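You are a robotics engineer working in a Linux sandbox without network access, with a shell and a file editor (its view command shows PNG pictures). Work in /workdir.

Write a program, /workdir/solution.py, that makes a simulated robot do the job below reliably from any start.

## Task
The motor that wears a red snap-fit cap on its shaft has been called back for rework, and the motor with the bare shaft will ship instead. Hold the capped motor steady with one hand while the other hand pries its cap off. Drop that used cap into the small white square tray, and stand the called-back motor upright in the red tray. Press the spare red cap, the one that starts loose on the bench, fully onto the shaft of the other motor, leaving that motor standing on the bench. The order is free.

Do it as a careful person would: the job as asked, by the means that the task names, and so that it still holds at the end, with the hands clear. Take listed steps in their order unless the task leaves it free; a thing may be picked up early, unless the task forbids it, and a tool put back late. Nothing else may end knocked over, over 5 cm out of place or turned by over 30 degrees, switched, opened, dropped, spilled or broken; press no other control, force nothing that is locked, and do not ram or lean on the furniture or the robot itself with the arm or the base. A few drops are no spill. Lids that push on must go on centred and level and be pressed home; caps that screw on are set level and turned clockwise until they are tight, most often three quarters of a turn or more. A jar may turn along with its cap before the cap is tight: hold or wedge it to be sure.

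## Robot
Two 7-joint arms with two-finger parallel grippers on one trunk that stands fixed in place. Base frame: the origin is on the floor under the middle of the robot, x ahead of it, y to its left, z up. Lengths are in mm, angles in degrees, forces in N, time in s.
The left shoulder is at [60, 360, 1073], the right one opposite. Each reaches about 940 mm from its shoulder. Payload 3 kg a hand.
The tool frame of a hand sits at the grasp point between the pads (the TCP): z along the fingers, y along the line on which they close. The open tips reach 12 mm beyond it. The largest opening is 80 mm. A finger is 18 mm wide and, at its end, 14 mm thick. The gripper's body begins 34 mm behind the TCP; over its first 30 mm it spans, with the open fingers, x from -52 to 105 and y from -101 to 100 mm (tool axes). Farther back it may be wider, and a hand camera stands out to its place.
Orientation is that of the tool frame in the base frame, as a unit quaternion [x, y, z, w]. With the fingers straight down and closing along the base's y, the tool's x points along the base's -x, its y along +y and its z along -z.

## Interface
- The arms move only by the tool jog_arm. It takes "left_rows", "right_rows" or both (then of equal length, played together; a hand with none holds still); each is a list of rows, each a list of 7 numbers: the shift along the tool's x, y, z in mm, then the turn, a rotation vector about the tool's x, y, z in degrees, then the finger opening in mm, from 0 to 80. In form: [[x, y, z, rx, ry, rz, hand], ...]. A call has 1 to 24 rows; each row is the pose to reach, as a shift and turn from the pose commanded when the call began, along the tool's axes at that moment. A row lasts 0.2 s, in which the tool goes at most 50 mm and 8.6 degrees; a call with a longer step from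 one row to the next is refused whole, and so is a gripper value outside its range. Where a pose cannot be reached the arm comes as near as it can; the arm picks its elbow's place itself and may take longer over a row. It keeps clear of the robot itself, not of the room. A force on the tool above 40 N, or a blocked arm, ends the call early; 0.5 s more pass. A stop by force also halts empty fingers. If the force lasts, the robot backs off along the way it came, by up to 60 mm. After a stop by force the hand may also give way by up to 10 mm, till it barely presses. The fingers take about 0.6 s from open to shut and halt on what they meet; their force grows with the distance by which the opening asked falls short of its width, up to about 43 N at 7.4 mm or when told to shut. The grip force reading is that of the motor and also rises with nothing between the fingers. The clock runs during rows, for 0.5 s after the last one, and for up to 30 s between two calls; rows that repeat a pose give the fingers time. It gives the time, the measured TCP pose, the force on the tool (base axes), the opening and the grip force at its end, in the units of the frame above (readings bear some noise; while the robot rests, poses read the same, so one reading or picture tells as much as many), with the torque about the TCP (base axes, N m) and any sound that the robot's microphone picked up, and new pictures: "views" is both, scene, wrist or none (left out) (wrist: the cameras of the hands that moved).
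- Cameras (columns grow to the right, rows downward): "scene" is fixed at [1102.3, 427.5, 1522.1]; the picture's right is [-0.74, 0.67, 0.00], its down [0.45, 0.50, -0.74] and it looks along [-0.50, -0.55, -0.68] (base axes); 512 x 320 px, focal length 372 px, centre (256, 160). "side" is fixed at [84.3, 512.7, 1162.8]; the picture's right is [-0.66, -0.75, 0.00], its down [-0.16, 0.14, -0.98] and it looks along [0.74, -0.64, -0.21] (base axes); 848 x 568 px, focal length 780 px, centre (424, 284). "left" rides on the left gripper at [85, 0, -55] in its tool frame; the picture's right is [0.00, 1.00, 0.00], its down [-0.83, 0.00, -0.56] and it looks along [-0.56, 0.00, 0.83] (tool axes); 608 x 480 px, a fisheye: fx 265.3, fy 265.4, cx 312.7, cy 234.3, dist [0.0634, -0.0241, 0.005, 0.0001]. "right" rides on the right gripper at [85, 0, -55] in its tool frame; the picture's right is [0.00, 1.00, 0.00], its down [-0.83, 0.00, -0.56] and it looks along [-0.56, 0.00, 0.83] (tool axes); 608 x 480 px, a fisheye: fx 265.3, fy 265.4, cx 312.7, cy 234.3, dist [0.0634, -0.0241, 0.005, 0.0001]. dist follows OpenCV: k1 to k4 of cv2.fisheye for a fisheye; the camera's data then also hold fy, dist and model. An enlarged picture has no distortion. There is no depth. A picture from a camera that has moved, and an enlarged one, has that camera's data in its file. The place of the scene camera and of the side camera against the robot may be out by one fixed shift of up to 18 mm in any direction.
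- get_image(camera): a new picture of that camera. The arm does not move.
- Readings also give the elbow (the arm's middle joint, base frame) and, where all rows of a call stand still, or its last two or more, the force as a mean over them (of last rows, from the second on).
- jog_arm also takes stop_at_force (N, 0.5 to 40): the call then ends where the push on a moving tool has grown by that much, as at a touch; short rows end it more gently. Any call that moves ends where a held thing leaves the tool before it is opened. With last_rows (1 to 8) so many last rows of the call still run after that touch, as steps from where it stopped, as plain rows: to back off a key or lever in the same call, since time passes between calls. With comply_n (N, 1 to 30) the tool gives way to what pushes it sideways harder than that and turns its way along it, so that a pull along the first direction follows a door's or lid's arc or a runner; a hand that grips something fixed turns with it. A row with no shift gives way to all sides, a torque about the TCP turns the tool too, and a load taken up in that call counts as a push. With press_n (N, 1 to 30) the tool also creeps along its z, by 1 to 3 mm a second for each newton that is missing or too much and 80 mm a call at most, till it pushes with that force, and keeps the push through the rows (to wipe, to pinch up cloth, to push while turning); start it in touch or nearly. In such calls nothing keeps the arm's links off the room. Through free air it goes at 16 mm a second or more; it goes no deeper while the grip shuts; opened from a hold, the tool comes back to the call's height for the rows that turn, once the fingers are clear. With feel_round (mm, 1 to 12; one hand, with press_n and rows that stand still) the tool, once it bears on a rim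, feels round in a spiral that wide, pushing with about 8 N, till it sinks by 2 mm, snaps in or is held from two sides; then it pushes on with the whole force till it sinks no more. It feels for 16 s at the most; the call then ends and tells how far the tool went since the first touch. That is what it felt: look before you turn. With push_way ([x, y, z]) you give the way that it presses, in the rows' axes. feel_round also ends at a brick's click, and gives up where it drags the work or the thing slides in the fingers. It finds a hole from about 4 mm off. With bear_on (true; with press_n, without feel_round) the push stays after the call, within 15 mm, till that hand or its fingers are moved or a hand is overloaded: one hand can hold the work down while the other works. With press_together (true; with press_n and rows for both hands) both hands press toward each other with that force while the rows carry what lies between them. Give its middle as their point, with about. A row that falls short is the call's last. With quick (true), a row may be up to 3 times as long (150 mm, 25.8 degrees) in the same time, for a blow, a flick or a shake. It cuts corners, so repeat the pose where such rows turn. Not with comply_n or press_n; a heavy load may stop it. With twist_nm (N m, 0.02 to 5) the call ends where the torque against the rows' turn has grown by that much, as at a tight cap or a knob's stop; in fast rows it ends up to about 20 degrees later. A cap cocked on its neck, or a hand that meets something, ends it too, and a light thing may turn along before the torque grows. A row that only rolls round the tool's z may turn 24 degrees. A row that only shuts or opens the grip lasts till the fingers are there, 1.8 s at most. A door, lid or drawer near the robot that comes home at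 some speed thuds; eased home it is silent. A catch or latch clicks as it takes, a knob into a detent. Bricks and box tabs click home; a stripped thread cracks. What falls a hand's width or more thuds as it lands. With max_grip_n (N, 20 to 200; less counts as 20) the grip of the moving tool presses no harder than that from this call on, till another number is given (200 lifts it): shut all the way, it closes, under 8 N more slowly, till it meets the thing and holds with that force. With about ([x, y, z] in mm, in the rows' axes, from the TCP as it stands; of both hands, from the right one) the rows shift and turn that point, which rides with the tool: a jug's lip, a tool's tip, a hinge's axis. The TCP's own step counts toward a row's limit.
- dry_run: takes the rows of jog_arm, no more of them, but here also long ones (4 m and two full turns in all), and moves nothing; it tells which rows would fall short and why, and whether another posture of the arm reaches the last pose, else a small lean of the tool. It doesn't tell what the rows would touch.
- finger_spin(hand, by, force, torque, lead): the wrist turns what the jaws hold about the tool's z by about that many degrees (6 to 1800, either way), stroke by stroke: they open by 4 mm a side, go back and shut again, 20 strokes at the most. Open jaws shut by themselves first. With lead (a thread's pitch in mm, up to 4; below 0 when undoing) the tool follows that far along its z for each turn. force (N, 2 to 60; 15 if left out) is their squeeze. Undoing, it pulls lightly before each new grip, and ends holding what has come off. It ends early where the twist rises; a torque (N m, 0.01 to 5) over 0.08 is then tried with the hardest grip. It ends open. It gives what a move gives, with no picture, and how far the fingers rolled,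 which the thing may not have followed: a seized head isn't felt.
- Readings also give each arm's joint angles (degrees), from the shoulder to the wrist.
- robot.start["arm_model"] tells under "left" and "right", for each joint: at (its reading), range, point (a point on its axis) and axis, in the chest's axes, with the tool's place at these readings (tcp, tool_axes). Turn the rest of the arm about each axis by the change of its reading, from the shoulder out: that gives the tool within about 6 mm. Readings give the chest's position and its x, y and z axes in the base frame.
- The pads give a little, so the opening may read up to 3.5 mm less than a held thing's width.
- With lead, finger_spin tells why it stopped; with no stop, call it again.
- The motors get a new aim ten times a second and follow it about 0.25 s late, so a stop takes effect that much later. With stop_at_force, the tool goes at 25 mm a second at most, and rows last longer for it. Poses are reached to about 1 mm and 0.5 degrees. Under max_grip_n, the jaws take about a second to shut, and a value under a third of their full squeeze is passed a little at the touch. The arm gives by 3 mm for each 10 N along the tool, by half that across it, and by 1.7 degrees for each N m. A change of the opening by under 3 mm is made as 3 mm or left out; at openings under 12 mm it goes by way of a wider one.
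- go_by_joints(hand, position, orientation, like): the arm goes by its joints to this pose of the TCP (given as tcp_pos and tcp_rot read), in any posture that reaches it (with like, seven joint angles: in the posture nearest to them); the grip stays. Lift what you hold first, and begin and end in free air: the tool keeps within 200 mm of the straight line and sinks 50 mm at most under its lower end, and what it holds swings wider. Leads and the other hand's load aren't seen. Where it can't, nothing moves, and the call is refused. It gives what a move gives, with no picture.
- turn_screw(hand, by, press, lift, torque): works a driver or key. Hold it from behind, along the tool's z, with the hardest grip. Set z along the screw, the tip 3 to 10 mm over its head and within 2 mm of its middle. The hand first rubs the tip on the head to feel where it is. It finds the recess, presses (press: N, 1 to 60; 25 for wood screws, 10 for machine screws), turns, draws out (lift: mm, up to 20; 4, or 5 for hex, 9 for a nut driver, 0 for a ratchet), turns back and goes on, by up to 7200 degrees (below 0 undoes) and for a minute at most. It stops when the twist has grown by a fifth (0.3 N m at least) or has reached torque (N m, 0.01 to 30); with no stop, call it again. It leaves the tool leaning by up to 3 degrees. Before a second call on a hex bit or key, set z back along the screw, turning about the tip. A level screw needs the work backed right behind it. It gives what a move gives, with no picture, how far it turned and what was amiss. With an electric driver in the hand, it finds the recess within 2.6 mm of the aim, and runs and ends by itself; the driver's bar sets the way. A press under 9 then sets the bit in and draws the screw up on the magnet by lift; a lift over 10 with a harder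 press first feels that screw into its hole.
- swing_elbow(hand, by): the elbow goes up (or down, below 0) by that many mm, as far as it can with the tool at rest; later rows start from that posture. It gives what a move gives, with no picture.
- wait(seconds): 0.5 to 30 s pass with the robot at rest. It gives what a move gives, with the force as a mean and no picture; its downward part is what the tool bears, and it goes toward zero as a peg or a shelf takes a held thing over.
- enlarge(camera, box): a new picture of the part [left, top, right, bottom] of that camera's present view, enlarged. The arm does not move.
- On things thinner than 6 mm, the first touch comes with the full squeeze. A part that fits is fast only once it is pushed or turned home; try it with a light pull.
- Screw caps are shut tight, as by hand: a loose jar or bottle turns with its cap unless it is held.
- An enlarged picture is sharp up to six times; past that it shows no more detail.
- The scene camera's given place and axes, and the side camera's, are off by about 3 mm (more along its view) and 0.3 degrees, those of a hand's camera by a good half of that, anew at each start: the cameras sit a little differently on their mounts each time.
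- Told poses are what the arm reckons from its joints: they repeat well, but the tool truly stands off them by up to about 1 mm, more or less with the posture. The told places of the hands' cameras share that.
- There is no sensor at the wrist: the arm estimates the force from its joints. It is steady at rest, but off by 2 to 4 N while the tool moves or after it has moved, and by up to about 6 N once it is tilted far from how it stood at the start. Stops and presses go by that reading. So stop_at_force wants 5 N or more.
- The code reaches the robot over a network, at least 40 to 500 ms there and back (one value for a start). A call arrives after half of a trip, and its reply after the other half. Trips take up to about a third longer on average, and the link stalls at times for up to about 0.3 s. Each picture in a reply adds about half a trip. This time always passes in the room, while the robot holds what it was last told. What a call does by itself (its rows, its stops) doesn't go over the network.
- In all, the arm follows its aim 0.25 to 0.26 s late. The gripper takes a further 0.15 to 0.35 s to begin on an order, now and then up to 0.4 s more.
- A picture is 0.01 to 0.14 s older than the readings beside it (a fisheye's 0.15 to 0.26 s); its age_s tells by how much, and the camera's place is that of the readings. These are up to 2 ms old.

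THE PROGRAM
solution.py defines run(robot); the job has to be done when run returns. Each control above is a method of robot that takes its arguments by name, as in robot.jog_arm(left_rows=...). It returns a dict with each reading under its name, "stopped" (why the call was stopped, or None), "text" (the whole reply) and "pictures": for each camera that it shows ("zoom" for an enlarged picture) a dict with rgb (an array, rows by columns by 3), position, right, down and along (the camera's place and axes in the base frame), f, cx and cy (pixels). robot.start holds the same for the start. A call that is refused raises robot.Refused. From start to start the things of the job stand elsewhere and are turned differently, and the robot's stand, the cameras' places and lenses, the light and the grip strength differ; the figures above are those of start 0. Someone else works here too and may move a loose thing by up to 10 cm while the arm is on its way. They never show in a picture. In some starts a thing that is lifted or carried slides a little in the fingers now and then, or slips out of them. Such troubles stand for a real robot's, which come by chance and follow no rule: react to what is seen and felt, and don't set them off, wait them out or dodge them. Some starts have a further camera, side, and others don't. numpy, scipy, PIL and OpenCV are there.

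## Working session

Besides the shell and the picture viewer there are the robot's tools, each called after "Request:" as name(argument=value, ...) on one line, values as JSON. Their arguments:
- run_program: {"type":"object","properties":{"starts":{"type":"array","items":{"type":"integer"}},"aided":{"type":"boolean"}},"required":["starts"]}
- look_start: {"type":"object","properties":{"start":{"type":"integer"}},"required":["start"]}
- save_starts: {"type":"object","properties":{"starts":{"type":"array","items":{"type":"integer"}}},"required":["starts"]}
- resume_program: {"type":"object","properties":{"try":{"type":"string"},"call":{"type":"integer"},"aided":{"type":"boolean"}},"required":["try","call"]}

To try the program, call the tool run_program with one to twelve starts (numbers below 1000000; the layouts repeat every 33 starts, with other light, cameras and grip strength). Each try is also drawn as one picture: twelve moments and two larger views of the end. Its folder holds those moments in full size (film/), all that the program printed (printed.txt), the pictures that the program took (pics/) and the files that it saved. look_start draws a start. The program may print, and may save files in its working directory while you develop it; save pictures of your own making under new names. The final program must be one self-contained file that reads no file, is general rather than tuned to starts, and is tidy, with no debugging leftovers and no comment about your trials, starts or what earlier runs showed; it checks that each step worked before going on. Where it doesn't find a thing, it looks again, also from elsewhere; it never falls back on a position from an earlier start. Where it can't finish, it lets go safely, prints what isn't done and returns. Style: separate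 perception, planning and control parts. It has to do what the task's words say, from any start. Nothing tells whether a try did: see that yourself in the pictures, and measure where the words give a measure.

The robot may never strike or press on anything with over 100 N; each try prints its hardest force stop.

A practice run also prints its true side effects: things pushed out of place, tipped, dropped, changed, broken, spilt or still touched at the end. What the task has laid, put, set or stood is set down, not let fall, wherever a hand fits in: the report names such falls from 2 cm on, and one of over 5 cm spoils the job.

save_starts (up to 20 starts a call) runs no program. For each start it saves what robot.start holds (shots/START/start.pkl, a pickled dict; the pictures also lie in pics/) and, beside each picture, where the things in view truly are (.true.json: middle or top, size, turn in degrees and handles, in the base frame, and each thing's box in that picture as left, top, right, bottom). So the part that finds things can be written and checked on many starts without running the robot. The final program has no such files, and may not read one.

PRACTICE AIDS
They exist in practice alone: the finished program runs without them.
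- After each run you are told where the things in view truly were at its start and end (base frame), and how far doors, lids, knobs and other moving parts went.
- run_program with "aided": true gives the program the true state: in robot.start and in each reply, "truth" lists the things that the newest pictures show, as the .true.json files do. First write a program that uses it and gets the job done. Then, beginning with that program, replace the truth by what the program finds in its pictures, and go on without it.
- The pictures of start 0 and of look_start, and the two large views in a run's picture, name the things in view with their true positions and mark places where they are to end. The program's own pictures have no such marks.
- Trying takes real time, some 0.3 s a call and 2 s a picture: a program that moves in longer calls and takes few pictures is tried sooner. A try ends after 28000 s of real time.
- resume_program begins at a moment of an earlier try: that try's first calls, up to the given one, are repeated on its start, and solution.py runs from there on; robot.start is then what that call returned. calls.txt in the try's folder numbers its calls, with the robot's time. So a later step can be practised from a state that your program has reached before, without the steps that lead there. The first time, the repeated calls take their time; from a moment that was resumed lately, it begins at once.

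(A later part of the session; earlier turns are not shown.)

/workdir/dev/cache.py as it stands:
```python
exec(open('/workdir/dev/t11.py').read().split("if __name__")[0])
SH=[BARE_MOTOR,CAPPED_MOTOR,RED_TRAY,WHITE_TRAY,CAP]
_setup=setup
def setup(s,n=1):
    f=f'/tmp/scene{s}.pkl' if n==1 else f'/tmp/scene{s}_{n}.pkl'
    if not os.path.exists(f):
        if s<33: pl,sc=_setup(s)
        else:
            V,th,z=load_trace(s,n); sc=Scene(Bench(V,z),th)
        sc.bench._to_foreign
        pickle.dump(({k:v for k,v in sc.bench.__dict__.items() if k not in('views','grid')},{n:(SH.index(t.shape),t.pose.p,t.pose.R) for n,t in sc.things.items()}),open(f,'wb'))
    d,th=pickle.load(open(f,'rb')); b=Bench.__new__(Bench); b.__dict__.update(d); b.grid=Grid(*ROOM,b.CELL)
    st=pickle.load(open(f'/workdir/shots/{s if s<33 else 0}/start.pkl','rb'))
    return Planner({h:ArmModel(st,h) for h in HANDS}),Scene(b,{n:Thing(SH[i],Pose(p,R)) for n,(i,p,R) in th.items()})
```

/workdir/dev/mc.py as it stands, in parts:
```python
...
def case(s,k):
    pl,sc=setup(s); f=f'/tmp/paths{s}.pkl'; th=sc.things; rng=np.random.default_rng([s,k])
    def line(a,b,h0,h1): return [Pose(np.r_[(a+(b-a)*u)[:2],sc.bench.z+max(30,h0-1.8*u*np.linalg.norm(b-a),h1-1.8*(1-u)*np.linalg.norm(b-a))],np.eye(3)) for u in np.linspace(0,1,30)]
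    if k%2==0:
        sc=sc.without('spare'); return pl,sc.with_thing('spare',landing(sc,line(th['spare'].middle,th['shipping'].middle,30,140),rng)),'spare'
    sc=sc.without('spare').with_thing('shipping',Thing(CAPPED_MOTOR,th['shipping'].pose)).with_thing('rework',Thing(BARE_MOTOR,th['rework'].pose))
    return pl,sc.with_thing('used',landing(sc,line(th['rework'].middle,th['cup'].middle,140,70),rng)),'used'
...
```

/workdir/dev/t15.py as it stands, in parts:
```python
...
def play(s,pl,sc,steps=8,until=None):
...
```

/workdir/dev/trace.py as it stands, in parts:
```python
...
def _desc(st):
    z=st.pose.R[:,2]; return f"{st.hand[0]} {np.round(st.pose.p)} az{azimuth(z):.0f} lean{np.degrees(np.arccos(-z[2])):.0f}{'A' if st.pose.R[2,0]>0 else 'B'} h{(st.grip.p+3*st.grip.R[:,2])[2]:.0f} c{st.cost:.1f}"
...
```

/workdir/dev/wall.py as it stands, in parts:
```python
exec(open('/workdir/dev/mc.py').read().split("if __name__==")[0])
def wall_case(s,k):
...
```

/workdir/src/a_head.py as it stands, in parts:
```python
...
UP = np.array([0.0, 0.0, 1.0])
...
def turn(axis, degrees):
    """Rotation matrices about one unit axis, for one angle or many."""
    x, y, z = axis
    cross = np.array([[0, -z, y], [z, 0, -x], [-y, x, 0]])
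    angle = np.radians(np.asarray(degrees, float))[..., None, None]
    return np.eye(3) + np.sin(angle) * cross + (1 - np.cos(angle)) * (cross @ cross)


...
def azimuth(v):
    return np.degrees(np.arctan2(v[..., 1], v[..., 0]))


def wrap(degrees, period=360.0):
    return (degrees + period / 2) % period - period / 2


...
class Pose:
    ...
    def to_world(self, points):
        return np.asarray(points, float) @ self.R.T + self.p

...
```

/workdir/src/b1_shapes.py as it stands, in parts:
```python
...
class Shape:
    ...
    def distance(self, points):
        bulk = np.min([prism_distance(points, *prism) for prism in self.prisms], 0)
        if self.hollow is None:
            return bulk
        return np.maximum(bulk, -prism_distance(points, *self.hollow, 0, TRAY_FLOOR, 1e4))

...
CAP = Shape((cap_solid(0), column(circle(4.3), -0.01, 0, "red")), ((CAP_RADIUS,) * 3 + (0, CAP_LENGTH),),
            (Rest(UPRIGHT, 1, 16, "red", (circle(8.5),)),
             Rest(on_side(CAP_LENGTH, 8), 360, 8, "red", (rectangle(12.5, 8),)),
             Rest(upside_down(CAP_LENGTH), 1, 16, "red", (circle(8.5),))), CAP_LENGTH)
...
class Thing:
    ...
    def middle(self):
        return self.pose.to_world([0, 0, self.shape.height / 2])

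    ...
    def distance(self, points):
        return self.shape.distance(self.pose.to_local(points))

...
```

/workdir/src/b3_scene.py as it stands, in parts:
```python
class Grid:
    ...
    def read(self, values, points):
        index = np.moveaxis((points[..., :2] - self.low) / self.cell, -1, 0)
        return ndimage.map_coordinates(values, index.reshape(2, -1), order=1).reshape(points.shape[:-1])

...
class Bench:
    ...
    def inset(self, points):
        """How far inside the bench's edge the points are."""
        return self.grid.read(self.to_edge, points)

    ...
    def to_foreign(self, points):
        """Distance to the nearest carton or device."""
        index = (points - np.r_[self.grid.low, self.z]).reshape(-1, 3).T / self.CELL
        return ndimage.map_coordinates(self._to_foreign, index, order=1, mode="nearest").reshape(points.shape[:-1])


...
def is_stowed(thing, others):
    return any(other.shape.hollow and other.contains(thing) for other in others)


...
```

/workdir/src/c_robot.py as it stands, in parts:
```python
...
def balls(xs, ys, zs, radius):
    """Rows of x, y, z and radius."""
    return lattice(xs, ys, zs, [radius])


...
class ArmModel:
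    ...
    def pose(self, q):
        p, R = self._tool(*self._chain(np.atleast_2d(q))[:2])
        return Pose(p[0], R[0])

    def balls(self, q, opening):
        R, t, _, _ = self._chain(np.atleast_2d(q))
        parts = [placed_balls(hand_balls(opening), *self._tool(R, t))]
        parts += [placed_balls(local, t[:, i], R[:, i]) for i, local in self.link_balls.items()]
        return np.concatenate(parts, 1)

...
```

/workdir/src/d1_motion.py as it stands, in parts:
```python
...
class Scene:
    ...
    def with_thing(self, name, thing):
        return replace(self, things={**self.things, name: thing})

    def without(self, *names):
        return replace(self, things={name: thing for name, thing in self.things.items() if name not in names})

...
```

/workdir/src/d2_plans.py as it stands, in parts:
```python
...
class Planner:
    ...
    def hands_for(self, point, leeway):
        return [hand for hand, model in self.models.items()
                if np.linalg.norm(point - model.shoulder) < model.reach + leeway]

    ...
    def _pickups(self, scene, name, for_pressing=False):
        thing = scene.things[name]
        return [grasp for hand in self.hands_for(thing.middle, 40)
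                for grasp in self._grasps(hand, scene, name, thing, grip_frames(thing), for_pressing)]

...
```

View /workdir/runs/034_start194/film.png

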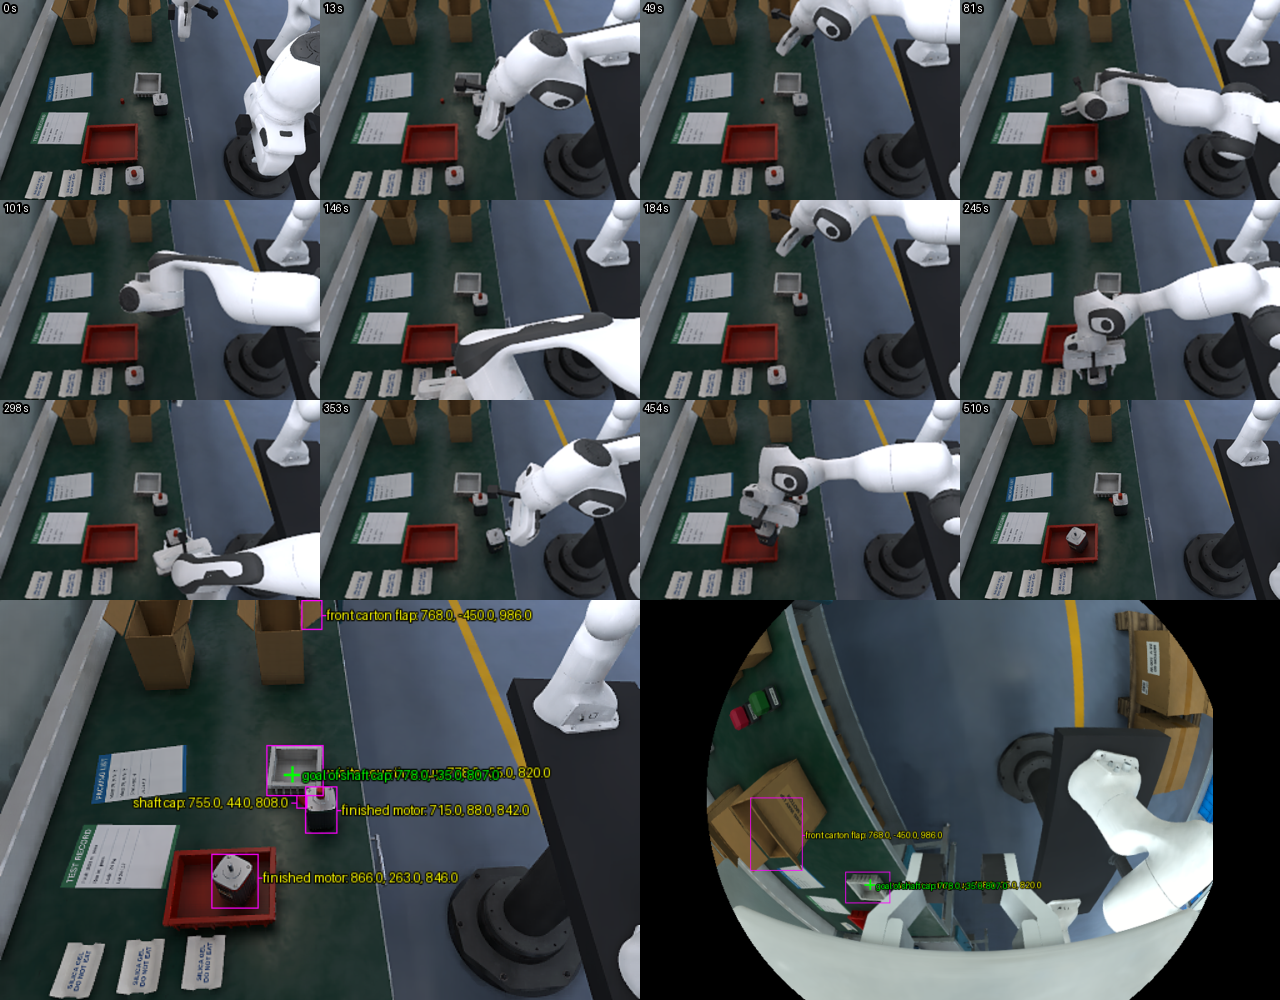

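```bash
cd /workdir && export OMP_NUM_THREADS=1 && cat > dev/t194.py <<'E'
exec(open('/workdir/dev/t15.py').read().split("if __name__")[0])
pl,sc=setup(194,54)
c=sc.things['used']; print(c.middle,c.axis,sc.bench.z)
for n,t in sc.things.items(): print(n,np.round(t.middle),np.round(azimuth(t.pose.R[:,0])), np.round(t.distance(c.middle[None])))
print('foreign',sc.bench.to_foreign(c.middle[None]))
for h,m in pl.models.items(): print(h,np.linalg.norm(c.middle-m.shoulder),m.reach)
g=pl._pickups(sc,'used'); print(len(g)); 
for x in g[:10]: print(_desc(x))
for w in ('shipping','cup'):
    g=pl._pickups(sc.without(w),'used'); print('without',w,len(g))
    for x in g[:6]: print('  ',_desc(x))
g=pl._pickups(sc,'shipping'); print('shipping pickups',len(g))
for x in g[:6]: print('  ',_desc(x))
t=time.time(); print(play(194,pl,sc), time.time()-t)
E
python dev/t194.py
```

```text
[754.9  43.9 810.4] [-0.7  0.7  0. ] 798.9639389091687
tray [889. 266. 821.] 6.0 [144.]
shipping [714.  88. 842.] 9.0 [23.]
rework [865. 261. 845.] 65.0 [213.]
cup [778. -36. 818.] 1.0 [20.]
used [755.  44. 810.] 44.0 [-9.]
foreign [399.4]
left 807.2640033003584 944.2169734592326
right 845.6123947103159 944.3633510260044
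0
without shipping 0
without cup 0
shipping pickups 124
   l [712.  98. 868.] az-81 lean53A h67 c1.2
   l [712.  98. 869.] az-81 lean45A h67 c1.2
   l [704.  86. 869.] az9 lean37A h67 c1.2
   l [712.  98. 868.] az-81 lean60A h67 c1.2
   l [712.  97. 869.] az-81 lean38A h67 c1.2
   l [712.  98. 868.] az-81 lean68A h67 c1.3
(False, 'start 194:\n  UNDONE 6s') 5.6489293575286865
```

```bash
cd /workdir && cat dev/mc.py dev/mc.sh dev/drop.py; cat src/b1_shapes.py
```

```text
exec(open('/workdir/dev/t15.py').read().split("if __name__")[0])
def landing(sc,path,rng):
    while True:
        p=path[rng.integers(len(path))].p; h=p[2]-sc.bench.z; k=rng.choice(3,p=[.15,.8,.05])
        at=np.r_[p[:2]+rng.normal(0,(8+0.35*h)*(1 if k==1 else .3),2),sc.bench.z]; t=Thing(CAP,Pose(at,turn(UP,rng.uniform(0,360)))@CAP.rests[k].pose)
        if is_stowed(t,sc.things.values()): t=t.at(t.pose.shifted(4*UP))
        B=t.pose.to_world(CAP.balls[:,:3])
        if sc.bench.inset(at)>0 and sc.bench.to_foreign(t.middle+15*UP)>10 and all(o.distance(B).min()>1 for o in sc.things.values()): return t
def case(s,k):
    pl,sc=setup(s); f=f'/tmp/paths{s}.pkl'; th=sc.things; rng=np.random.default_rng([s,k])
    def line(a,b,h0,h1): return [Pose(np.r_[(a+(b-a)*u)[:2],sc.bench.z+max(30,h0-1.8*u*np.linalg.norm(b-a),h1-1.8*(1-u)*np.linalg.norm(b-a))],np.eye(3)) for u in np.linspace(0,1,30)]
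    if k%2==0:
        sc=sc.without('spare'); return pl,sc.with_thing('spare',landing(sc,line(th['spare'].middle,th['shipping'].middle,30,140),rng)),'spare'
    sc=sc.without('spare').with_thing('shipping',Thing(CAPPED_MOTOR,th['shipping'].pose)).with_thing('rework',Thing(BARE_MOTOR,th['rework'].pose))
    return pl,sc.with_thing('used',landing(sc,line(th['rework'].middle,th['cup'].middle,140,70),rng)),'used'
if __name__=='__main__':
    for a in sys.argv[1:]:
        s,k=map(int,a.split('_')); pl,sc,name=case(s,k); t=sc.things[name]; t0=time.time()
        ok,line=play(a,pl,sc,until=name)
        print('OK ' if ok else 'BAD',name,t.middle.round(),t.axis.round(1),'stowed'*is_stowed(t,sc.things.values()),f'{time.time()-t0:.0f}s',line,flush=True)
export OMP_NUM_THREADS=1; cd /workdir; rm -rf /tmp/mc; mkdir -p /tmp/mc
for k in $*; do for s in $(seq 99 110) $(seq 112 115) $(seq 117 131); do echo ${s}_$k; done; done | xargs -P2 -I{} sh -c 'timeout 400 python dev/mc.py {} > /tmp/mc/{} 2>&1 || echo "BAD timeout {}" >> /tmp/mc/{}'
cat /tmp/mc/* | grep -c ^OK;  cat /tmp/mc/* | grep -E "^BAD|Error"; cat /tmp/mc/* | grep -E "^OK" | awk '{printf "%s ",$(NF-2)}'

_jog0=Arm._jog; _drops={}; _rng=np.random.default_rng(); _W=[]
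_init0=Worker.__init__
def _init(self,robot): _init0(self,robot); _W.append(self)
Worker.__init__=_init
def _jog(self,poses,**o):
    if self.load and not o and len(poses)>8 and _drops.get(self.load,0)<1 and _rng.random()<0.7:
        _drops[self.load]=_drops.get(self.load,0)+1
        k=int(_rng.integers(1,len(poses)-4)); poses=poses[:k+4]; w=_W[0]
        rows=[[*self.aim.to_local(p.p),*to_rotvec(self.aim.R.T@p.R),0 if i<k else min(self.width+14,80)] for i,p in enumerate(poses)]
        self._take(self.robot.jog_arm(**{f"{self.hand}_rows":np.round(rows,3).tolist()})); self.aim=poses[-1]
        at=poses[k+1]@self.grip.inverse()
        trace(f"DROP {self.load} at {np.round(at.p-w.scene.bench.z*UP)} tilt {np.degrees(np.arccos(min(at.R[2,2],1))):.0f}",w)
        self.opening=rows[-1][-1]; self.readings[f"{self.hand}_gripper_width"]=0.0
        return "dropped on purpose"
    return _jog0(self,poses,**o)
Arm._jog=_jog
# =============================================================================
# Shapes of the things; each has its origin in the middle of its foot
# =============================================================================

MOTOR_HALF, MOTOR_TOP, SHAFT_TOP = 30.0, 84.0, 111.6
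CAP_RADIUS, CAP_LENGTH = 8.7, 24.2
CAP_SEAT = 91.4          # height of a seated cap's mouth over the motor's foot
TRAY_FLOOR, TRAY_RIM = 4.0, 12.0


def circle(radius, centre=(0.0, 0.0), count=24):
    angle = np.arange(count) * 2 * np.pi / count
    return radius * np.stack([np.cos(angle), np.sin(angle)], 1) + centre


def round_square(half):
    ring = circle(1.0)
    return half * np.sign(ring) * np.abs(ring) ** 0.4


def rectangle(half_x, half_y, centre=(0.0, 0.0)):
    return np.array([[1, 1], [-1, 1], [-1, -1], [1, -1]]) * [half_x, half_y] + np.array(centre)


class Solid:
    """A convex part between a lower and an upper outline, with a colour class."""

    def __init__(self, lower, upper, bottom, top, colour):
        self.colour = colour
        self.lower = np.column_stack([lower, np.full(len(lower), bottom)])
        self.upper = np.column_stack([upper, np.full(len(upper), top)])
        sides = unit(np.cross(np.roll(self.lower, -1, 0) - self.lower, self.upper - self.lower))
        self.normals = np.vstack([sides, -UP, UP])
        self.offsets = np.r_[np.sum(sides * self.lower, 1), -bottom, top]

    def edges(self, eye):
        """Start and end points of the rims and outlines that face the eye."""
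        facing = self.normals @ eye > self.offsets
        side = facing[:-2]
        low, high, outline = side | facing[-2], side | facing[-1], side != np.roll(side, 1)
        starts = np.vstack([self.lower[low], self.upper[high], self.lower[outline]])
        ends = np.vstack([np.roll(self.lower, -1, 0)[low], np.roll(self.upper, -1, 0)[high], self.upper[outline]])
        return starts, ends

    def entry(self, eye, rays):
        """How many ray lengths from the eye each ray enters; infinity where it misses."""
        slope = rays @ self.normals.T
        at = (self.offsets - self.normals @ eye) / np.where(slope == 0, 1e-12, slope)
        enter = np.where(slope < 0, at, 0).max(1)
        leave = np.where(slope >= 0, at, np.inf).min(1)
        return np.where(enter < leave, enter, np.inf)


@dataclass(frozen=True, eq=False)
class Rest:
    """A way to lie on the bench, and the outlines that it shows from above at one level."""
    pose: Pose
    symmetry: float
    level: float
    colour: str
    outlines: tuple


@dataclass(frozen=True, eq=False)
class Shape:
    solids: tuple
    prisms: tuple      # its bulk, as arguments of prism_distance
    rests: tuple
    height: float
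    hollow: tuple = None

    @property
    def width(self):
        return 2 * self.prisms[0][1]

    def distance(self, points):
        bulk = np.min([prism_distance(points, *prism) for prism in self.prisms], 0)
        if self.hollow is None:
            return bulk
        return np.maximum(bulk, -prism_distance(points, *self.hollow, 0, TRAY_FLOOR, 1e4))

    def entry(self, eye, rays):
        return np.array([solid.entry(eye, rays) for solid in self.solids])

    def edge_points(self, eye, pitch):
        """Points on the edges that the eye sees, with the edges' directions."""
        starts, ends = (np.vstack(part) for part in zip(*(solid.edges(eye) for solid in self.solids)))
        runs = ends - starts
        stops = np.r_[0, np.cumsum(np.linalg.norm(np.cross(runs, unit(starts - eye)), axis=1))]
        marks = np.arange(pitch / 2, stops[-1], pitch)
        index = np.searchsorted(stops, marks) - 1
        points = starts[index] + runs[index] * ((marks - stops[index]) / np.diff(stops)[index])[:, None]
        rays = points - eye
        open_ = self.entry(eye, rays).min(0) > 1 - 1.0 / np.linalg.norm(rays, axis=1)
        return points[open_], unit(runs[index][open_])

    @cached_property
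    def balls(self):
        """Small balls over the surface, for the clearance of a carried thing."""
        rings = []
        for half_x, half_y, corner, bottom, top in self.prisms:
            ring = circle(half_x - 2, count=8) if corner == half_x else round_square(1.0) * [half_x, half_y]
            for z in np.linspace(bottom + 2, top - 2, int((top - bottom) / 22) + 2):
                rings.append(np.column_stack([ring, np.tile([z, 2.0], (len(ring), 1))]))
        return np.vstack(rings)


UPRIGHT = Pose(np.zeros(3), np.eye(3))


def on_side(length, radius):
    return Pose(np.array([-length / 2, 0.0, radius]), turn((0, 1, 0), 90))


def upside_down(height):
    return Pose(height * UP, turn((0, 1, 0), 180))


def column(outline, bottom, top, colour):
    return Solid(outline, outline, bottom, top, colour)


def cap_solid(mouth):
    return Solid(circle(CAP_RADIUS), circle(7.9), mouth, mouth + CAP_LENGTH, "red")


def motor_shape(capped):
    body = round_square(MOTOR_HALF)
    solids = [column(round_square(MOTOR_HALF - 0.3), 0, 74, "dark"),
              column(body, 74, MOTOR_TOP - 1, "any"),
              Solid(body, round_square(MOTOR_HALF - 1), MOTOR_TOP - 1, MOTOR_TOP, "pale"),
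              Solid(circle(15.9), circle(15.2), MOTOR_TOP, MOTOR_TOP + 2.6, "pale"),
              cap_solid(CAP_SEAT) if capped else column(circle(3.9), MOTOR_TOP + 3, SHAFT_TOP - 0.6, "any")]
    solids += [column(circle(3.4, at, 8), MOTOR_TOP, MOTOR_TOP + 0.5, "any") for at in rectangle(21.5, 21.5)]
    tip = (CAP_RADIUS,) * 3 + (MOTOR_TOP, CAP_SEAT + CAP_LENGTH) if capped else (4, 4, 4, MOTOR_TOP, SHAFT_TOP)
    rests = (Rest(UPRIGHT, 90, MOTOR_TOP, "pale", (round_square(MOTOR_HALF),)),
             Rest(on_side(MOTOR_TOP, MOTOR_HALF), 360, 48, "dark", (rectangle(37, 29, (-5, 0)),)))
    return Shape(tuple(solids), ((MOTOR_HALF, MOTOR_HALF, 12, 0, MOTOR_TOP), tip), rests, MOTOR_TOP)


def tray_shape(half_x, half_y, height, colour):
    hollow = (half_x - TRAY_RIM, half_y - TRAY_RIM)
    body = rectangle(half_x - 8, half_y - 8)
    solids = (column(body, 0, height - 9, colour),
              column(rectangle(half_x, half_y), height - 9, height, colour),
              column(rectangle(*hollow), height, height + 0.01, colour))
    symmetry = 90 if half_x == half_y else 180
    rests = (Rest(UPRIGHT, symmetry, height, colour, (rectangle(half_x, half_y), rectangle(*hollow))),
             Rest(upside_down(height), symmetry, height, colour, (body,)))
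    return Shape(solids, ((half_x, half_y, 0, 0, height),), rests, height, hollow)


BARE_MOTOR, CAPPED_MOTOR = motor_shape(False), motor_shape(True)
RED_TRAY, WHITE_TRAY = tray_shape(100, 75, 45, "red"), tray_shape(60, 60, 40, "pale")
CAP = Shape((cap_solid(0), column(circle(4.3), -0.01, 0, "red")), ((CAP_RADIUS,) * 3 + (0, CAP_LENGTH),),
            (Rest(UPRIGHT, 1, 16, "red", (circle(8.5),)),
             Rest(on_side(CAP_LENGTH, 8), 360, 8, "red", (rectangle(12.5, 8),)),
             Rest(upside_down(CAP_LENGTH), 1, 16, "red", (circle(8.5),))), CAP_LENGTH)


@dataclass(frozen=True, eq=False)
class Thing:
    shape: Shape
    pose: Pose

    @property
    def middle(self):
        return self.pose.to_world([0, 0, self.shape.height / 2])

    @property
    def axis(self):
        return self.pose.R[:, 2]

    @property
    def upright(self):
        return self.axis[2] > 0.97

    def at(self, pose):
        return Thing(self.shape, pose)

    def end_for_end(self):
        """The thing with its main part in the same place, but pointing the other way."""
        return self.at(self.pose @ upside_down(self.shape.solids[0].upper[0, 2]))

    def distance(self, points):
        return self.shape.distance(self.pose.to_local(points))

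    def twins(self):
        """The poses about its own axis in which it looks the same."""
        step = max(self.shape.rests[0].symmetry, 10)
        return [Pose(self.pose.p, self.pose.R @ swing) for swing in turn(UP, np.arange(0, 360, step))]

    def turned_like(self, earlier):
        return self.at(min(self.twins(), key=lambda twin: twin.gap(earlier.pose)[1]))

    def is_off(self, earlier):
        """Whether it has moved by more than the cameras' errors explain."""
        turned = self.turned_like(earlier).pose.gap(earlier.pose)[1]
        return np.linalg.norm(self.middle - earlier.middle) > 7 or turned > 10

    def to_hollow(self, points):
        """How far the points are beside the inside of this tray."""
        return box_distance(self.pose.to_local(points)[..., :2], np.negative(self.shape.hollow), self.shape.hollow)

    def contains(self, other):
        """Whether this tray has the other thing within its walls."""
        return self.upright and self.to_hollow(other.middle) < 0

    def settled(self, z):
        """The thing as it comes to rest when it is let go on a surface at height z."""
        rest = min(self.shape.rests, key=lambda rest: abs(rest.pose.R[2, 2] - self.axis[2])).pose
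        level = np.abs(rest.R[2]).argmin() if abs(rest.R[2, 2]) > 0.5 else 2
        yaw = azimuth(self.pose.R[:, level]) - azimuth(rest.R[:, level])
        return self.at(Pose(np.r_[self.middle[:2], z], turn(UP, yaw)) @ rest)
```

```bash
cd /workdir && cat src/e_control.py; sed -n 1,90p src/c_robot.py
```

```text
# =============================================================================
# Control
# =============================================================================

class Arm:
    """One arm with its gripper and its camera."""

    GIVE = np.array([0.15, 0.15, 0.3])    # mm for each newton, along the tool's axes

    def __init__(self, robot, hand, readings):
        self.robot, self.hand, self.readings = robot, hand, readings
        self.model = ArmModel(robot.start, hand)
        self.aim = self.pose
        self.opening = min(self.width, OPEN)
        self.mount_error = mount_error(robot.start["pictures"][hand], self.pose, self.width)
        self.heard = ""
        self.load = None      # name of the thing in the fingers
        self.grip = None      # the tool in that thing's frame
        self.way_out = []     # poses that lead from its work into free air

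    def _read(self, name):
        return np.array(self.readings[f"{self.hand}_{name}"], float)

    @property
    def pose(self):
        return Pose(self._read("tcp_pos"), Rotation.from_quat(self._read("tcp_rot")).as_matrix())

    @property
    def joints(self):
        return self._read("joint angles")

    @property
    def width(self):
        return float(self._read("gripper_width"))

    @property
    def force(self):
        return self._read("wrist_force")

    @property
    def balls(self):
        hand = placed_balls(hand_balls(self.width), self.pose.p, self.pose.R)
        return np.vstack([hand, self.model.balls(self.joints, self.width)[0, len(hand):]])

    def _take(self, reply):
        self.readings.update(reply)
        self.heard += str(reply.get("heard") or "")
        return reply["stopped"]

    def _jog(self, poses, **options):
        """One call through the poses; tells why it stopped early, if it did."""
        rows = [[*self.aim.to_local(pose.p), *to_rotvec(self.aim.R.T @ pose.R), self.opening] for pose in poses]
        stopped = self._take(self.robot.jog_arm(**{f"{self.hand}_rows": np.round(rows, 3).tolist()}, **options))
        self.aim = self.pose if stopped else poses[-1]
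        return stopped

    def move(self, *poses, speed=20.0):
        """Go through free air along straight lines, so many mm a row."""
        steps = steps_along([self.aim, *poses, poses[-1]], speed, min(speed / 3, 8.0))
        for first in range(0, len(steps), 24):
            stopped = self._jog(steps[first:first + 24])
            distance, angle = self.aim.gap(self.pose)
            if stopped or distance > 6 or angle > 3:
                self.aim = self.pose
                raise Setback(stopped or f"the {self.hand} hand fell short by {distance:.0f} mm")

    def feel_to(self, pose, force=8.0, speed=2.5):
        """Go slowly toward a pose and stop at a touch; tells whether there was one."""
        steps = self.aim.steps_to(pose, speed, 3.0)
        return any(self._jog(steps[first:first + 24], stop_at_force=force) for first in range(0, len(steps), 24))

    def press(self, idle, newtons):
        """Build up a push straight down, counted from an idle reading, and ease it off; tells whether it got firm."""
        for _ in range(14):
            excess = np.clip(self.force - idle - newtons * UP, -12, 12)
            stopped = self._jog([self.aim.shifted(self.aim.R @ (self.GIVE * (excess @ self.aim.R)))] * 3)
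            enough = 0.7 * newtons if "snap" in self.heard else newtons - 2
            if firm := bool(stopped) or self.force[2] - idle[2] > enough:
                break
        self._jog([Pose(self.pose.p, self.aim.R)] * 3)
        return firm

    def set_opening(self, opening):
        self.opening = opening
        self._jog([self.aim] * 3)

    def withdraw(self):
        way_out, self.way_out = self.way_out, []
        if way_out:
            self.move(*way_out)

    def swing(self, postures):
        """Go by the joints from posture to posture, in pieces short enough to keep to the planned way."""
        for goal in postures:
            pieces = int(np.max(np.abs(goal - self.joints) / [50, 50, 50, 60, 70, 70, 130])) + 1
            for q in np.linspace(self.joints, goal, pieces + 1)[1:]:
                pose = self.model.pose(q)
                stopped = self._take(self.robot.go_by_joints(
                    hand=self.hand, position=pose.p.tolist(), like=q.tolist(),
                    orientation=Rotation.from_matrix(pose.R).as_quat().tolist()))
                self.aim = self.pose if stopped else pose
                if stopped:
                    raise Setback(stopped)

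    def rest(self):
        self._take(self.robot.wait(seconds=0.5))

    def view(self, other, picture=None):
        """A picture of the hand's camera as a view, with the camera at its true place."""
        picture = picture or self.robot.get_image(camera=self.hand)["pictures"][self.hand]
        position = picture["position"] + self.pose.R @ self.mount_error
        return View({**picture, "position": position}, np.vstack([self.balls, other.balls]))

    def close_view(self, other, wide, points, margin):
        """An enlarged view of the points and so many mm around them."""
        uv = wide.project(np.array(points))
        if (uv < 0).any() or (uv > wide.size).any():
            return wide
        half = max(np.ptp(uv, axis=0).max() / 2 + margin / min(wide.mm_per_pixel(p) for p in points), 50)
        middle = (uv.min(0) + uv.max(0)) / 2
        box = np.clip([middle - half, middle + half], 0, wide.size).astype(int).ravel().tolist()
        return self.view(other, self.robot.enlarge(camera=self.hand, box=box)["pictures"]["zoom"])


# =============================================================================
# Robot model
# =============================================================================

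def balls(xs, ys, zs, radius):
    """Rows of x, y, z and radius."""
    return lattice(xs, ys, zs, [radius])


CAMERA_PLACE = np.array([85.0, 0.0, -55.0])
GRIPPER_BALLS = np.vstack([
    balls([-12, 12], np.linspace(-93, 93, 17), [-42], 8),
    balls([0], np.linspace(-82, 82, 9), [-60], 22),
    balls([0], np.linspace(-78, 78, 7), [-90], 27),
    balls([-47, -34], [-16, 0, 16], [-50, -64, -78], 6),
    balls([92], [0], [-65], 20),
    [[73, 0, -76, 9], [58, 0, -83, 9], [43, 0, -90, 9]],
    balls([0], [-65, 65], [-128], 26),
    balls([0], [-82, 82], [-115], 18),
    [[0, 0, -128, 48], [0, 0, -160, 48], [0, 0, -207, 58], [0, 0, -255, 52]]])
FINGER_BALLS = np.vstack([balls([-5, 5], [4, 10], [-2, 8], 4.5), [[0, 14, -12, 10], [0, 17, -26, 11]]])


def hand_balls(opening):
    """Balls that fill the hand, in the tool's frame; the fingers come first."""
    finger = FINGER_BALLS + [0, opening / 2, 0, 0]
    return np.vstack([finger, finger * [1, -1, 1, 1], GRIPPER_BALLS])


def placed_balls(local, p, R):
    """Balls of a body's frame at many poses of that body."""
    centres = local[:, :3] @ np.swapaxes(R, -1, -2) + p[..., None, :]
    return np.concatenate([centres, np.broadcast_to(local[:, 3:], centres.shape[:-1] + (1,))], -1)


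def ball_gap(a, b):
    return (cdist(a[:, :3], b[:, :3]) - a[:, 3:] - b[:, 3]).min()


def stacked(poses):
    return np.array([pose.p for pose in poses]), np.array([pose.R for pose in poses])


class ArmModel:
    """Kinematics and bulk of one arm; joint angles come in rows of seven."""

    LEVER = 300.0      # weighs a turn of the tool against a shift
    MARGIN = np.array([8.0, 5.0, 8.0, 5.0, 8.0, 6.0, 7.0])

    def __init__(self, start, hand):
        model = start["arm_model"][hand]
        chest = Pose(np.array(start["chest position"]), np.array(start["chest axes"]).T)
        self.home = np.array(model["at"], float)
        self.low, self.high = np.array(model["range"], float).T
        self.points = chest.to_world(model["point"])
        self.axes = unit(np.array(model["axis"]) @ chest.R.T)
        axes = chest.R @ np.array(model["tool_axes"]).T
        self.tool = Pose(chest.to_world(model["tcp"]), from_rotvec(to_rotvec(axes)))
        self.shoulder = self.points[1]
        self.link_balls = self._link_balls()
        bends = np.tile(self.home, (90, 1))
        bends[:, 3] = np.arange(90)
        spans = np.linalg.norm(self._chain(bends)[2][:, 5] - self.shoulder, axis=1)
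        self.low[3] = spans.argmax() + 4.0
        self.span = spans.max()
        self.wrist = self.tool.to_local(self.points[5])
        self.reach = self.span + np.linalg.norm(self.wrist)

    def _link_balls(self):
        """Balls of the upper arm and the forearm, by the joint that carries them."""
        shoulder, upper, elbow, wrist = self.points[1:5]
        along = self.axes[4] * np.sign(self.axes[4] @ (wrist - elbow))
        inward = -np.sign(shoulder[1]) * self.axes[5]    # the arms are mirror images of each other
        upper_arm = [[*(shoulder + s * (upper - shoulder)), 72] for s in (0.5, 0.75)]
        upper_arm += [[*(elbow + s * self.axes[3]), 62] for s in (-55, 0, 55)]
        forearm = [[*(wrist - back * along + out * inward), radius] for back, out, radius in (
            (320, 0, 65), (265, 0, 62), (215, 10, 60), (165, 55, 48), (115, 80, 42),
            (65, 88, 42), (0, 75, 58), (0, 35, 57), (0, 0, 57))]
        return {2: np.array(upper_arm), 4: np.array(forearm)}

    def _chain(self, q):
        """Each link's turn and shift from its home, and each joint's point and axis."""
        R, t = np.tile(np.eye(3), (len(q), 1, 1)), np.zeros((len(q), 3))
        links = []
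        for i in range(7):
            point, axis = R @ self.points[i] + t, R @ self.axes[i]
            R = R @ turn(self.axes[i], q[:, i] - self.home[i])
            t = point - R @ self.points[i]
            links.append((R, t, point, axis))
        return [np.stack(part, 1) for part in zip(*links)]
```

```bash
cd /workdir && cat src/b4_stock.py; cat src/a_head.py
```

```text
GOOD_MATCH, SURE_MATCH = 0.25, 0.45
SHAPES = {"tray": RED_TRAY, "rework": CAPPED_MOTOR, "shipping": BARE_MOTOR, "cup": WHITE_TRAY,
          "spare": CAP, "used": CAP}
LOOKALIKES = (("tray",), ("rework", "shipping"), ("cup",), ("spare", "used"))
WEARER = {"used": "rework", "spare": "shipping"}


def find(shape, views, region, levels, allowed, others, freedom):
    """The things of this shape that lie in a region on one of these levels, best first."""
    found = []
    for z, rest in itertools.product(levels, shape.rests):
        guesses = [Thing(shape, pose) for pose in proposals(rest, views, region, z, allowed, 4)]
        for thing in guesses + [guess.end_for_end() for guess in guesses if is_motor(shape) and not guess.upright]:
            if is_stowed(thing, others):
                thing = thing.at(thing.pose.shifted(TRAY_FLOOR * UP))
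            thing = fit(with_true_ends(thing, views, others), views, freedom, others=others)
            thing = with_true_ends(thing, views, others)
            if all(other.distance(thing.middle) > 3 for other in others):
                found.append((evidence(thing, views, others).score * (1.0 if thing.upright else 0.9), thing))
    chosen = []
    for score, thing in sorted(found, key=lambda match: -match[0]):
        if score > GOOD_MATCH and all(other.distance(thing.middle) > 0.6 * shape.prisms[0][0] for other in chosen):
            chosen.append(thing)
    return chosen


def all_but(things, name):
    return [thing for other, thing in things.items() if other != name]


def is_worn(name, things):
    return WEARER.get(name) in things and things[WEARER[name]].shape is CAPPED_MOTOR


def unaccounted(things):
    return [name for name in SHAPES if name not in things and not is_worn(name, things)]


def name_things(names, found, known):
    """Tell lookalikes apart by where they were last, or at first sight by their shape."""
    def misfit(name, thing):
        if name in known:
            last = known[name]
            return np.sqrt(np.linalg.norm(thing.middle - last.middle)) + 20 * (thing.shape is not last.shape)
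        return 30.0 if thing.shape is SHAPES[name] else np.inf

    found = found[:len(names)]
    order = min(itertools.permutations(names, len(found)), key=lambda order: sum(map(misfit, order, found)))
    return {name: thing.turned_like(known.get(name, thing))
            for name, thing in zip(order, found) if misfit(name, thing) < np.inf}


def take_stock(views, bench, known, within_reach):
    """The things that views of the whole bench show, by name."""
    things = {}
    for name, thing in known.items():
        others = all_but(known, name)
        thing = fit(with_true_ends(thing, views, others), views, ANY_HEIGHT, others=others)
        if evidence(thing, views, others).score > SURE_MATCH:
            things[name] = thing

    def allowed(foot):
        if foot[2] > bench.z + MOTOR_HALF:
            return any(abs(thing.distance(foot)) < 6 for thing in things.values())
        return bench.inset(foot) > -40 and within_reach(foot)

    for names in LOOKALIKES:
        missing = [name for name in unaccounted(things) if name in names]
        if missing:
            shape = SHAPES[missing[0]]
            levels = bench.z + np.array([0, RED_TRAY.height - 2, MOTOR_TOP] if shape is CAP and known else [0])
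            found = find(shape, views, bench.region(110), levels, allowed, list(things.values()), ANY_HEIGHT)
            things.update(name_things(missing, found, known))
    return things


def track(name, view, things, bench):
    """A known thing as one view shows it, at its place or near it; None if it does not show."""
    thing, others = things[name], all_but(things, name)
    here = fit(thing, [view], others=others)
    if evidence(here, [view], others).score > SURE_MATCH and not here.is_off(thing):
        return here
    region = (thing.middle[:2] - 240, thing.middle[:2] + 240)
    found = find(thing.shape, [view], region, (bench.z,),
                 lambda foot: np.linalg.norm(foot[:2] - thing.middle[:2]) < 130, others, ON_BENCH)
    nearby = [here, fit(thing, [view], ANY_HEIGHT, others=others)]
    scored = [(evidence(match, [view], others).score - 0.1 * (match in found), match) for match in nearby + found[:1]]
    score, best = max(scored, key=lambda match: match[0])
    return thing.at(best.pose).turned_like(thing) if score > GOOD_MATCH else None


def in_sight(name, view, things):
    return evidence(things[name], [view], all_but(things, name)).seen > 0.6


def in_plain_sight(name, view, things):
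    sight = view.eye - things[name].middle
    steep_enough = np.hypot(*sight[:2]) < min(120 + 1.5 * sight[2], 450)
    return steep_enough and not is_stowed(things[name], all_but(things, name)) and in_sight(name, view, things)


def find_in_fingers(believed, view, axes):
    """A held thing as the view shows it; between the pads of a tool with these axes it can only slide or swing."""
    middle, tries = believed.middle, []
    for x, z, swing in sorted(lattice([0, -6, 6], [0, -7, 7], [0, -18, 18]), key=np.count_nonzero):
        R = turn(axes[:, 1], swing)
        guess = believed.at(Pose(middle + axes @ [x, 0, z] + R @ (believed.pose.p - middle), R @ believed.pose.R))
        thing = fit(guess, [view], IN_FINGERS, 3.0, axes=axes)
        tries.append((evidence(thing, [view]).edges, thing))
        if tries[-1][0] > 0.75:
            break
    edges, thing = max(tries, key=lambda match: match[0])
    return thing if edges > 0.35 else None


"""Swap the shaft caps of two motors with two hands.

One hand holds the capped motor while the other pulls its cap off. The used cap
goes into the white tray, the motor into the red tray, and the spare cap is
pressed onto the other motor.

Parts: geometry, shapes, perception, robot model, planning, control, steps, the job.
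Lengths are in mm, angles in degrees, forces in N.
"""
import itertools
from collections import defaultdict
from dataclasses import dataclass, replace
from functools import cached_property, partial
from typing import Callable

import cv2
import numpy as np
from scipy import ndimage
from scipy.spatial.distance import cdist
from scipy.spatial.transform import Rotation

HANDS = ("left", "right")
OTHER = {"left": "right", "right": "left"}
UP = np.array([0.0, 0.0, 1.0])


class Setback(Exception):
    """A step did not work; the job takes stock and tries again."""


# =============================================================================
# Geometry
# =============================================================================

def unit(v):
    return v / (np.linalg.norm(v, axis=-1, keepdims=True) + 1e-12)


def turn(axis, degrees):
    """Rotation matrices about one unit axis, for one angle or many."""
    x, y, z = axis
    cross = np.array([[0, -z, y], [z, 0, -x], [-y, x, 0]])
    angle = np.radians(np.asarray(degrees, float))[..., None, None]
    return np.eye(3) + np.sin(angle) * cross + (1 - np.cos(angle)) * (cross @ cross)


def from_rotvec(degrees):
    return Rotation.from_rotvec(degrees, degrees=True).as_matrix()


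def to_rotvec(matrix):
    return Rotation.from_matrix(matrix).as_rotvec(degrees=True)


def heading(degrees):
    return np.array([np.cos(np.radians(degrees)), np.sin(np.radians(degrees)), 0.0])


def azimuth(v):
    return np.degrees(np.arctan2(v[..., 1], v[..., 0]))


def wrap(degrees, period=360.0):
    return (degrees + period / 2) % period - period / 2


def lattice(*axes):
    """All combinations of the values on the axes, one point a row."""
    return np.stack(np.meshgrid(*axes, indexing="ij"), -1).reshape(-1, len(axes)).astype(float)


@dataclass(frozen=True, eq=False)
class Pose:
    p: np.ndarray
    R: np.ndarray

    def __matmul__(self, other):
        return Pose(self.p + self.R @ other.p, self.R @ other.R)

    def inverse(self):
        return Pose(-self.p @ self.R, self.R.T)

    def to_world(self, points):
        return np.asarray(points, float) @ self.R.T + self.p

    def to_local(self, points):
        return (points - self.p) @ self.R

    def shifted(self, shift):
        return Pose(self.p + shift, self.R)

    def gap(self, other):
        """Distance and angle to another pose."""
        return np.linalg.norm(other.p - self.p), np.linalg.norm(to_rotvec(self.R.T @ other.R))

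    def steps_to(self, other, mm, degrees):
        """Even steps to another pose, which is the last of them."""
        distance, angle = self.gap(other)
        count = int(max(distance / mm, angle / degrees)) + 1
        swing = to_rotvec(self.R.T @ other.R)
        return [Pose(self.p + s * (other.p - self.p), self.R @ from_rotvec(s * swing))
                for s in np.arange(1, count + 1) / count]


def steps_along(poses, mm, degrees):
    return [step for a, b in zip(poses, poses[1:]) for step in a.steps_to(b, mm, degrees)]


def tool_axes(toward, lean, camera_ahead):
    """Fingers that close level and lean from straight down toward an azimuth."""
    down = np.diag([1.0, -1.0, -1.0] if camera_ahead else [-1.0, 1.0, -1.0])
    return turn(UP, toward) @ turn((0, 1, 0), -lean) @ down


def box_distance(points, low, high, rounding=0.0):
    """Signed distance to a box whose edges are rounded."""
    low, high = np.asarray(low, float), np.asarray(high, float)
    d = np.abs(points - (low + high) / 2) - (high - low) / 2 + rounding
    return np.linalg.norm(np.maximum(d, 0), axis=-1) + np.minimum(d.max(-1), 0) - rounding


def prism_distance(points, half_x, half_y, corner, bottom, top):
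    """Signed distance to an upright prism over a rectangle with round corners."""
    side = box_distance(points[..., :2], (-half_x, -half_y), (half_x, half_y), corner)
    ends = np.maximum(bottom - points[..., 2], points[..., 2] - top)
    return np.hypot(np.maximum(side, 0), np.maximum(ends, 0)) + np.minimum(np.maximum(side, ends), 0)
```

```bash
cd /workdir && cp -r src /tmp/src_c4 && cat > dev/mc2.py <<'E'
exec(open('/workdir/dev/mc.py').read().split("if __name__=='__main__'")[0])
def case2(s,k):
    """a lying cap that has rolled up against a tray or a motor"""
    pl,sc,name=case(s,k); sc=sc.without(name); rng=np.random.default_rng([s,k,7])
    hosts=['shipping','tray'] if name=='spare' else ['cup','cup','rework','tray']
    while True:
        o=sc.things[hosts[rng.integers(len(hosts))]]
        at=np.r_[o.middle[:2]+rng.uniform(-150,150,2),sc.bench.z]; t=Thing(CAP,Pose(at,turn(UP,rng.uniform(0,360)))@CAP.rests[1].pose)
        if is_stowed(t,sc.things.values()) or not pl.hands_for(at,-20): continue
        B=t.pose.to_world(CAP.balls[:,:3])
        if sc.bench.inset(at)>0 and sc.bench.to_foreign(t.middle+15*UP)>10 and all(x.distance(B).min()>(-4 if x.shape.hollow else 2) for x in sc.things.values()) and o.distance(B).min()<12: return pl,sc.with_thing(name,t),name,o
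if __name__=='__main__':
    for a in sys.argv[1:]:
        s,k=map(int,a.split('_')); pl,sc,name,o=case2(s,k); t=sc.things[name]; t0=time.time()
        ok,line=play(a,pl,sc,until=name)
        print('OK ' if ok else 'BAD',name,t.middle.round(),f'by {SH.index(o.shape)} d{o.distance(t.middle):.0f} a{wrap(azimuth(t.axis)-azimuth(o.pose.R[:,0]),90):.0f}',f'{time.time()-t0:.0f}s',line,flush=True)
E
sed 's/mc\.py/mc2.py/' dev/mc.sh > dev/mc2.sh; time sh dev/mc2.sh 0 1
```

```text
Still running in the background as job /tmp/bash_jobs.1000/04e6dcf19262 (pid 32492).
```

```bash
cat /tmp/bash_jobs.1000/04e6dcf19262/stdout /tmp/bash_jobs.1000/04e6dcf19262/stderr; cat /tmp/mc/* | grep ^OK
```

```text
29
BAD spare [ 837. -111.  814.] by 2 d8 a7 28s start 100_0:
BAD used [ 880. -155.  814.] by 2 d11 a-43 7s start 100_1:
BAD spare [772. 133. 808.] by 2 d-3 a-1 17s start 101_0:
BAD used [ 668. -115.  808.] by 3 d23 a43 10s start 101_1:
BAD spare [655. 564. 802.] by 2 d19 a32 47s start 103_0:
BAD used [901. 315. 802.] by 3 d10 a43 6s start 103_1:
BAD used [750. 164. 800.] by 2 d11 a30 8s start 104_1:
BAD spare [818. 105. 798.] by 2 d-2 a2 32s start 108_0:
BAD used [ 925. -343.  800.] by 3 d22 a29 38s start 109_1:
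BAD spare [856. 111. 802.] by 2 d16 a43 13s start 110_0:
BAD used [863. 226. 808.] by 2 d1 a1 7s start 112_1:
BAD used [ 797. -336.  816.] by 3 d16 a8 7s start 113_1:
BAD used [888. 201. 817.] by 2 d13 a40 6s start 114_1:
BAD spare [840. 496. 814.] by 2 d12 a20 13s start 115_0:
BAD used [943. 331. 814.] by 2 d21 a30 7s start 115_1:
BAD used [ 430. -843.  815.] by 3 d17 a-44 8s start 117_1:
BAD spare [907. 131. 808.] by 2 d11 a5 15s start 119_0:
BAD used [843. 140. 808.] by 2 d16 a42 8s start 119_1:
BAD spare [591. 718. 805.] by 2 d14 a30 35s start 120_0:
BAD spare [ 871. -118.  816.] by 2 d12 a-33 34s start 121_0:
BAD used [ 627. -380.  816.] by 3 d12 a-36 9s start 123_1:
BAD spare [790. 117. 799.] by 2 d7 a-20 19s start 124_0:
BAD spare [775.  65. 801.] by 2 d18 a-41 23s start 125_0:
BAD used [ 648. -415.  801.] by 3 d17 a-26 13s start 125_1:
BAD spare [778. 184. 797.] by 2 d8 a-10 24s start 126_0:
BAD used [ 903. -208.  797.] by 3 d13 a-22 6s start 126_1:
BAD used [927. 353. 806.] by 2 d7 a-34 6s start 128_1:
BAD spare [863.  58. 809.] by 2 d20 a-42 16s start 129_0:
BAD used [ 671. -459.  809.] by 3 d12 a-27 8s start 129_1:
BAD used [869. -31. 810.] by 2 d0 a-3 7s start 130_1:
BAD spare [805. -87. 813.] by 2 d19 a32 33s start 131_0:
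BAD used [ 841. -373.  813.] by 3 d9 a-11 7s start 131_1:
BAD used [826. 126. 809.] by 2 d13 a-32 7s start 99_1:
45s 6s 39s 37s 5s 29s 7s 48s 5s 29s 84s 6s 37s 53s 42s 3s 15s 5s 8s 6s 46s 4s 27s 5s 36s 7s 51s 43s 64s 
real	11m10.235s
user	21m50.965s
sys	0m13.408s
OK  spare [789.  97. 797.] by 2 d2 a-22 45s start 102_0:
OK  used [ 660. -231.  797.] by 3 d18 a-2 6s start 102_1:
OK  spare [ 694. -233.  800.] by 0 d14 a8 39s start 104_0:
OK  spare [ 645. -104.  814.] by 0 d19 a-17 37s start 105_0:
OK  used [ 871. -454.  814.] by 3 d17 a13 5s start 105_1:
OK  spare [738.  56. 810.] by 0 d16 a14 29s start 106_0:
OK  used [770. 178. 810.] by 0 d9 a-34 7s start 106_1:
OK  spare [ 654. -237.  811.] by 0 d16 a-31 48s start 107_0:
OK  used [ 721. -354.  811.] by 3 d15 a34 5s start 107_1:
OK  used [791. -11. 798.] by 2 d19 a24 29s start 108_1:
OK  spare [803.  61. 800.] by 2 d8 a-41 84s start 109_0:
OK  used [ 678. -397.  802.] by 3 d19 a-3 6s start 110_1:
OK  spare [ 628. -113.  808.] by 0 d19 a-41 37s start 112_0:
OK  spare [720.  21. 816.] by 0 d21 a-31 53s start 113_0:
OK  spare [783.  15. 817.] by 2 d15 a17 42s start 114_0:
OK  spare [ 603. -575.  815.] by 2 d18 a-1 3s start 117_0:
OK  spare [750. 193. 815.] by 2 d17 a-35 15s start 118_0:
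OK  used [772.  38. 815.] by 2 d19 a-25 5s start 118_1:
OK  used [624. 744. 805.] by 2 d22 a19 8s start 120_1:
OK  used [ 741. -277.  816.] by 3 d17 a10 6s start 121_1:
OK  spare [639.  -1. 800.] by 0 d18 a-42 46s start 122_0:
OK  used [ 909. -358.  800.] by 3 d12 a-26 4s start 122_1:
OK  spare [ 587. -148.  816.] by 0 d13 a-6 27s start 123_0:
OK  used [ 711. -248.  799.] by 3 d19 a-15 5s start 124_1:
OK  spare [ 718. -708.  812.] by 2 d20 a43 36s start 127_0:
OK  used [ 540. -688.  812.] by 3 d7 a-28 7s start 127_1:
OK  spare [668.  76. 806.] by 0 d17 a4 51s start 128_0:
OK  spare [791. -45. 810.] by 2 d16 a-30 43s start 130_0:
OK  spare [734.  26. 809.] by 2 d24 a36 64s start 99_0:
```

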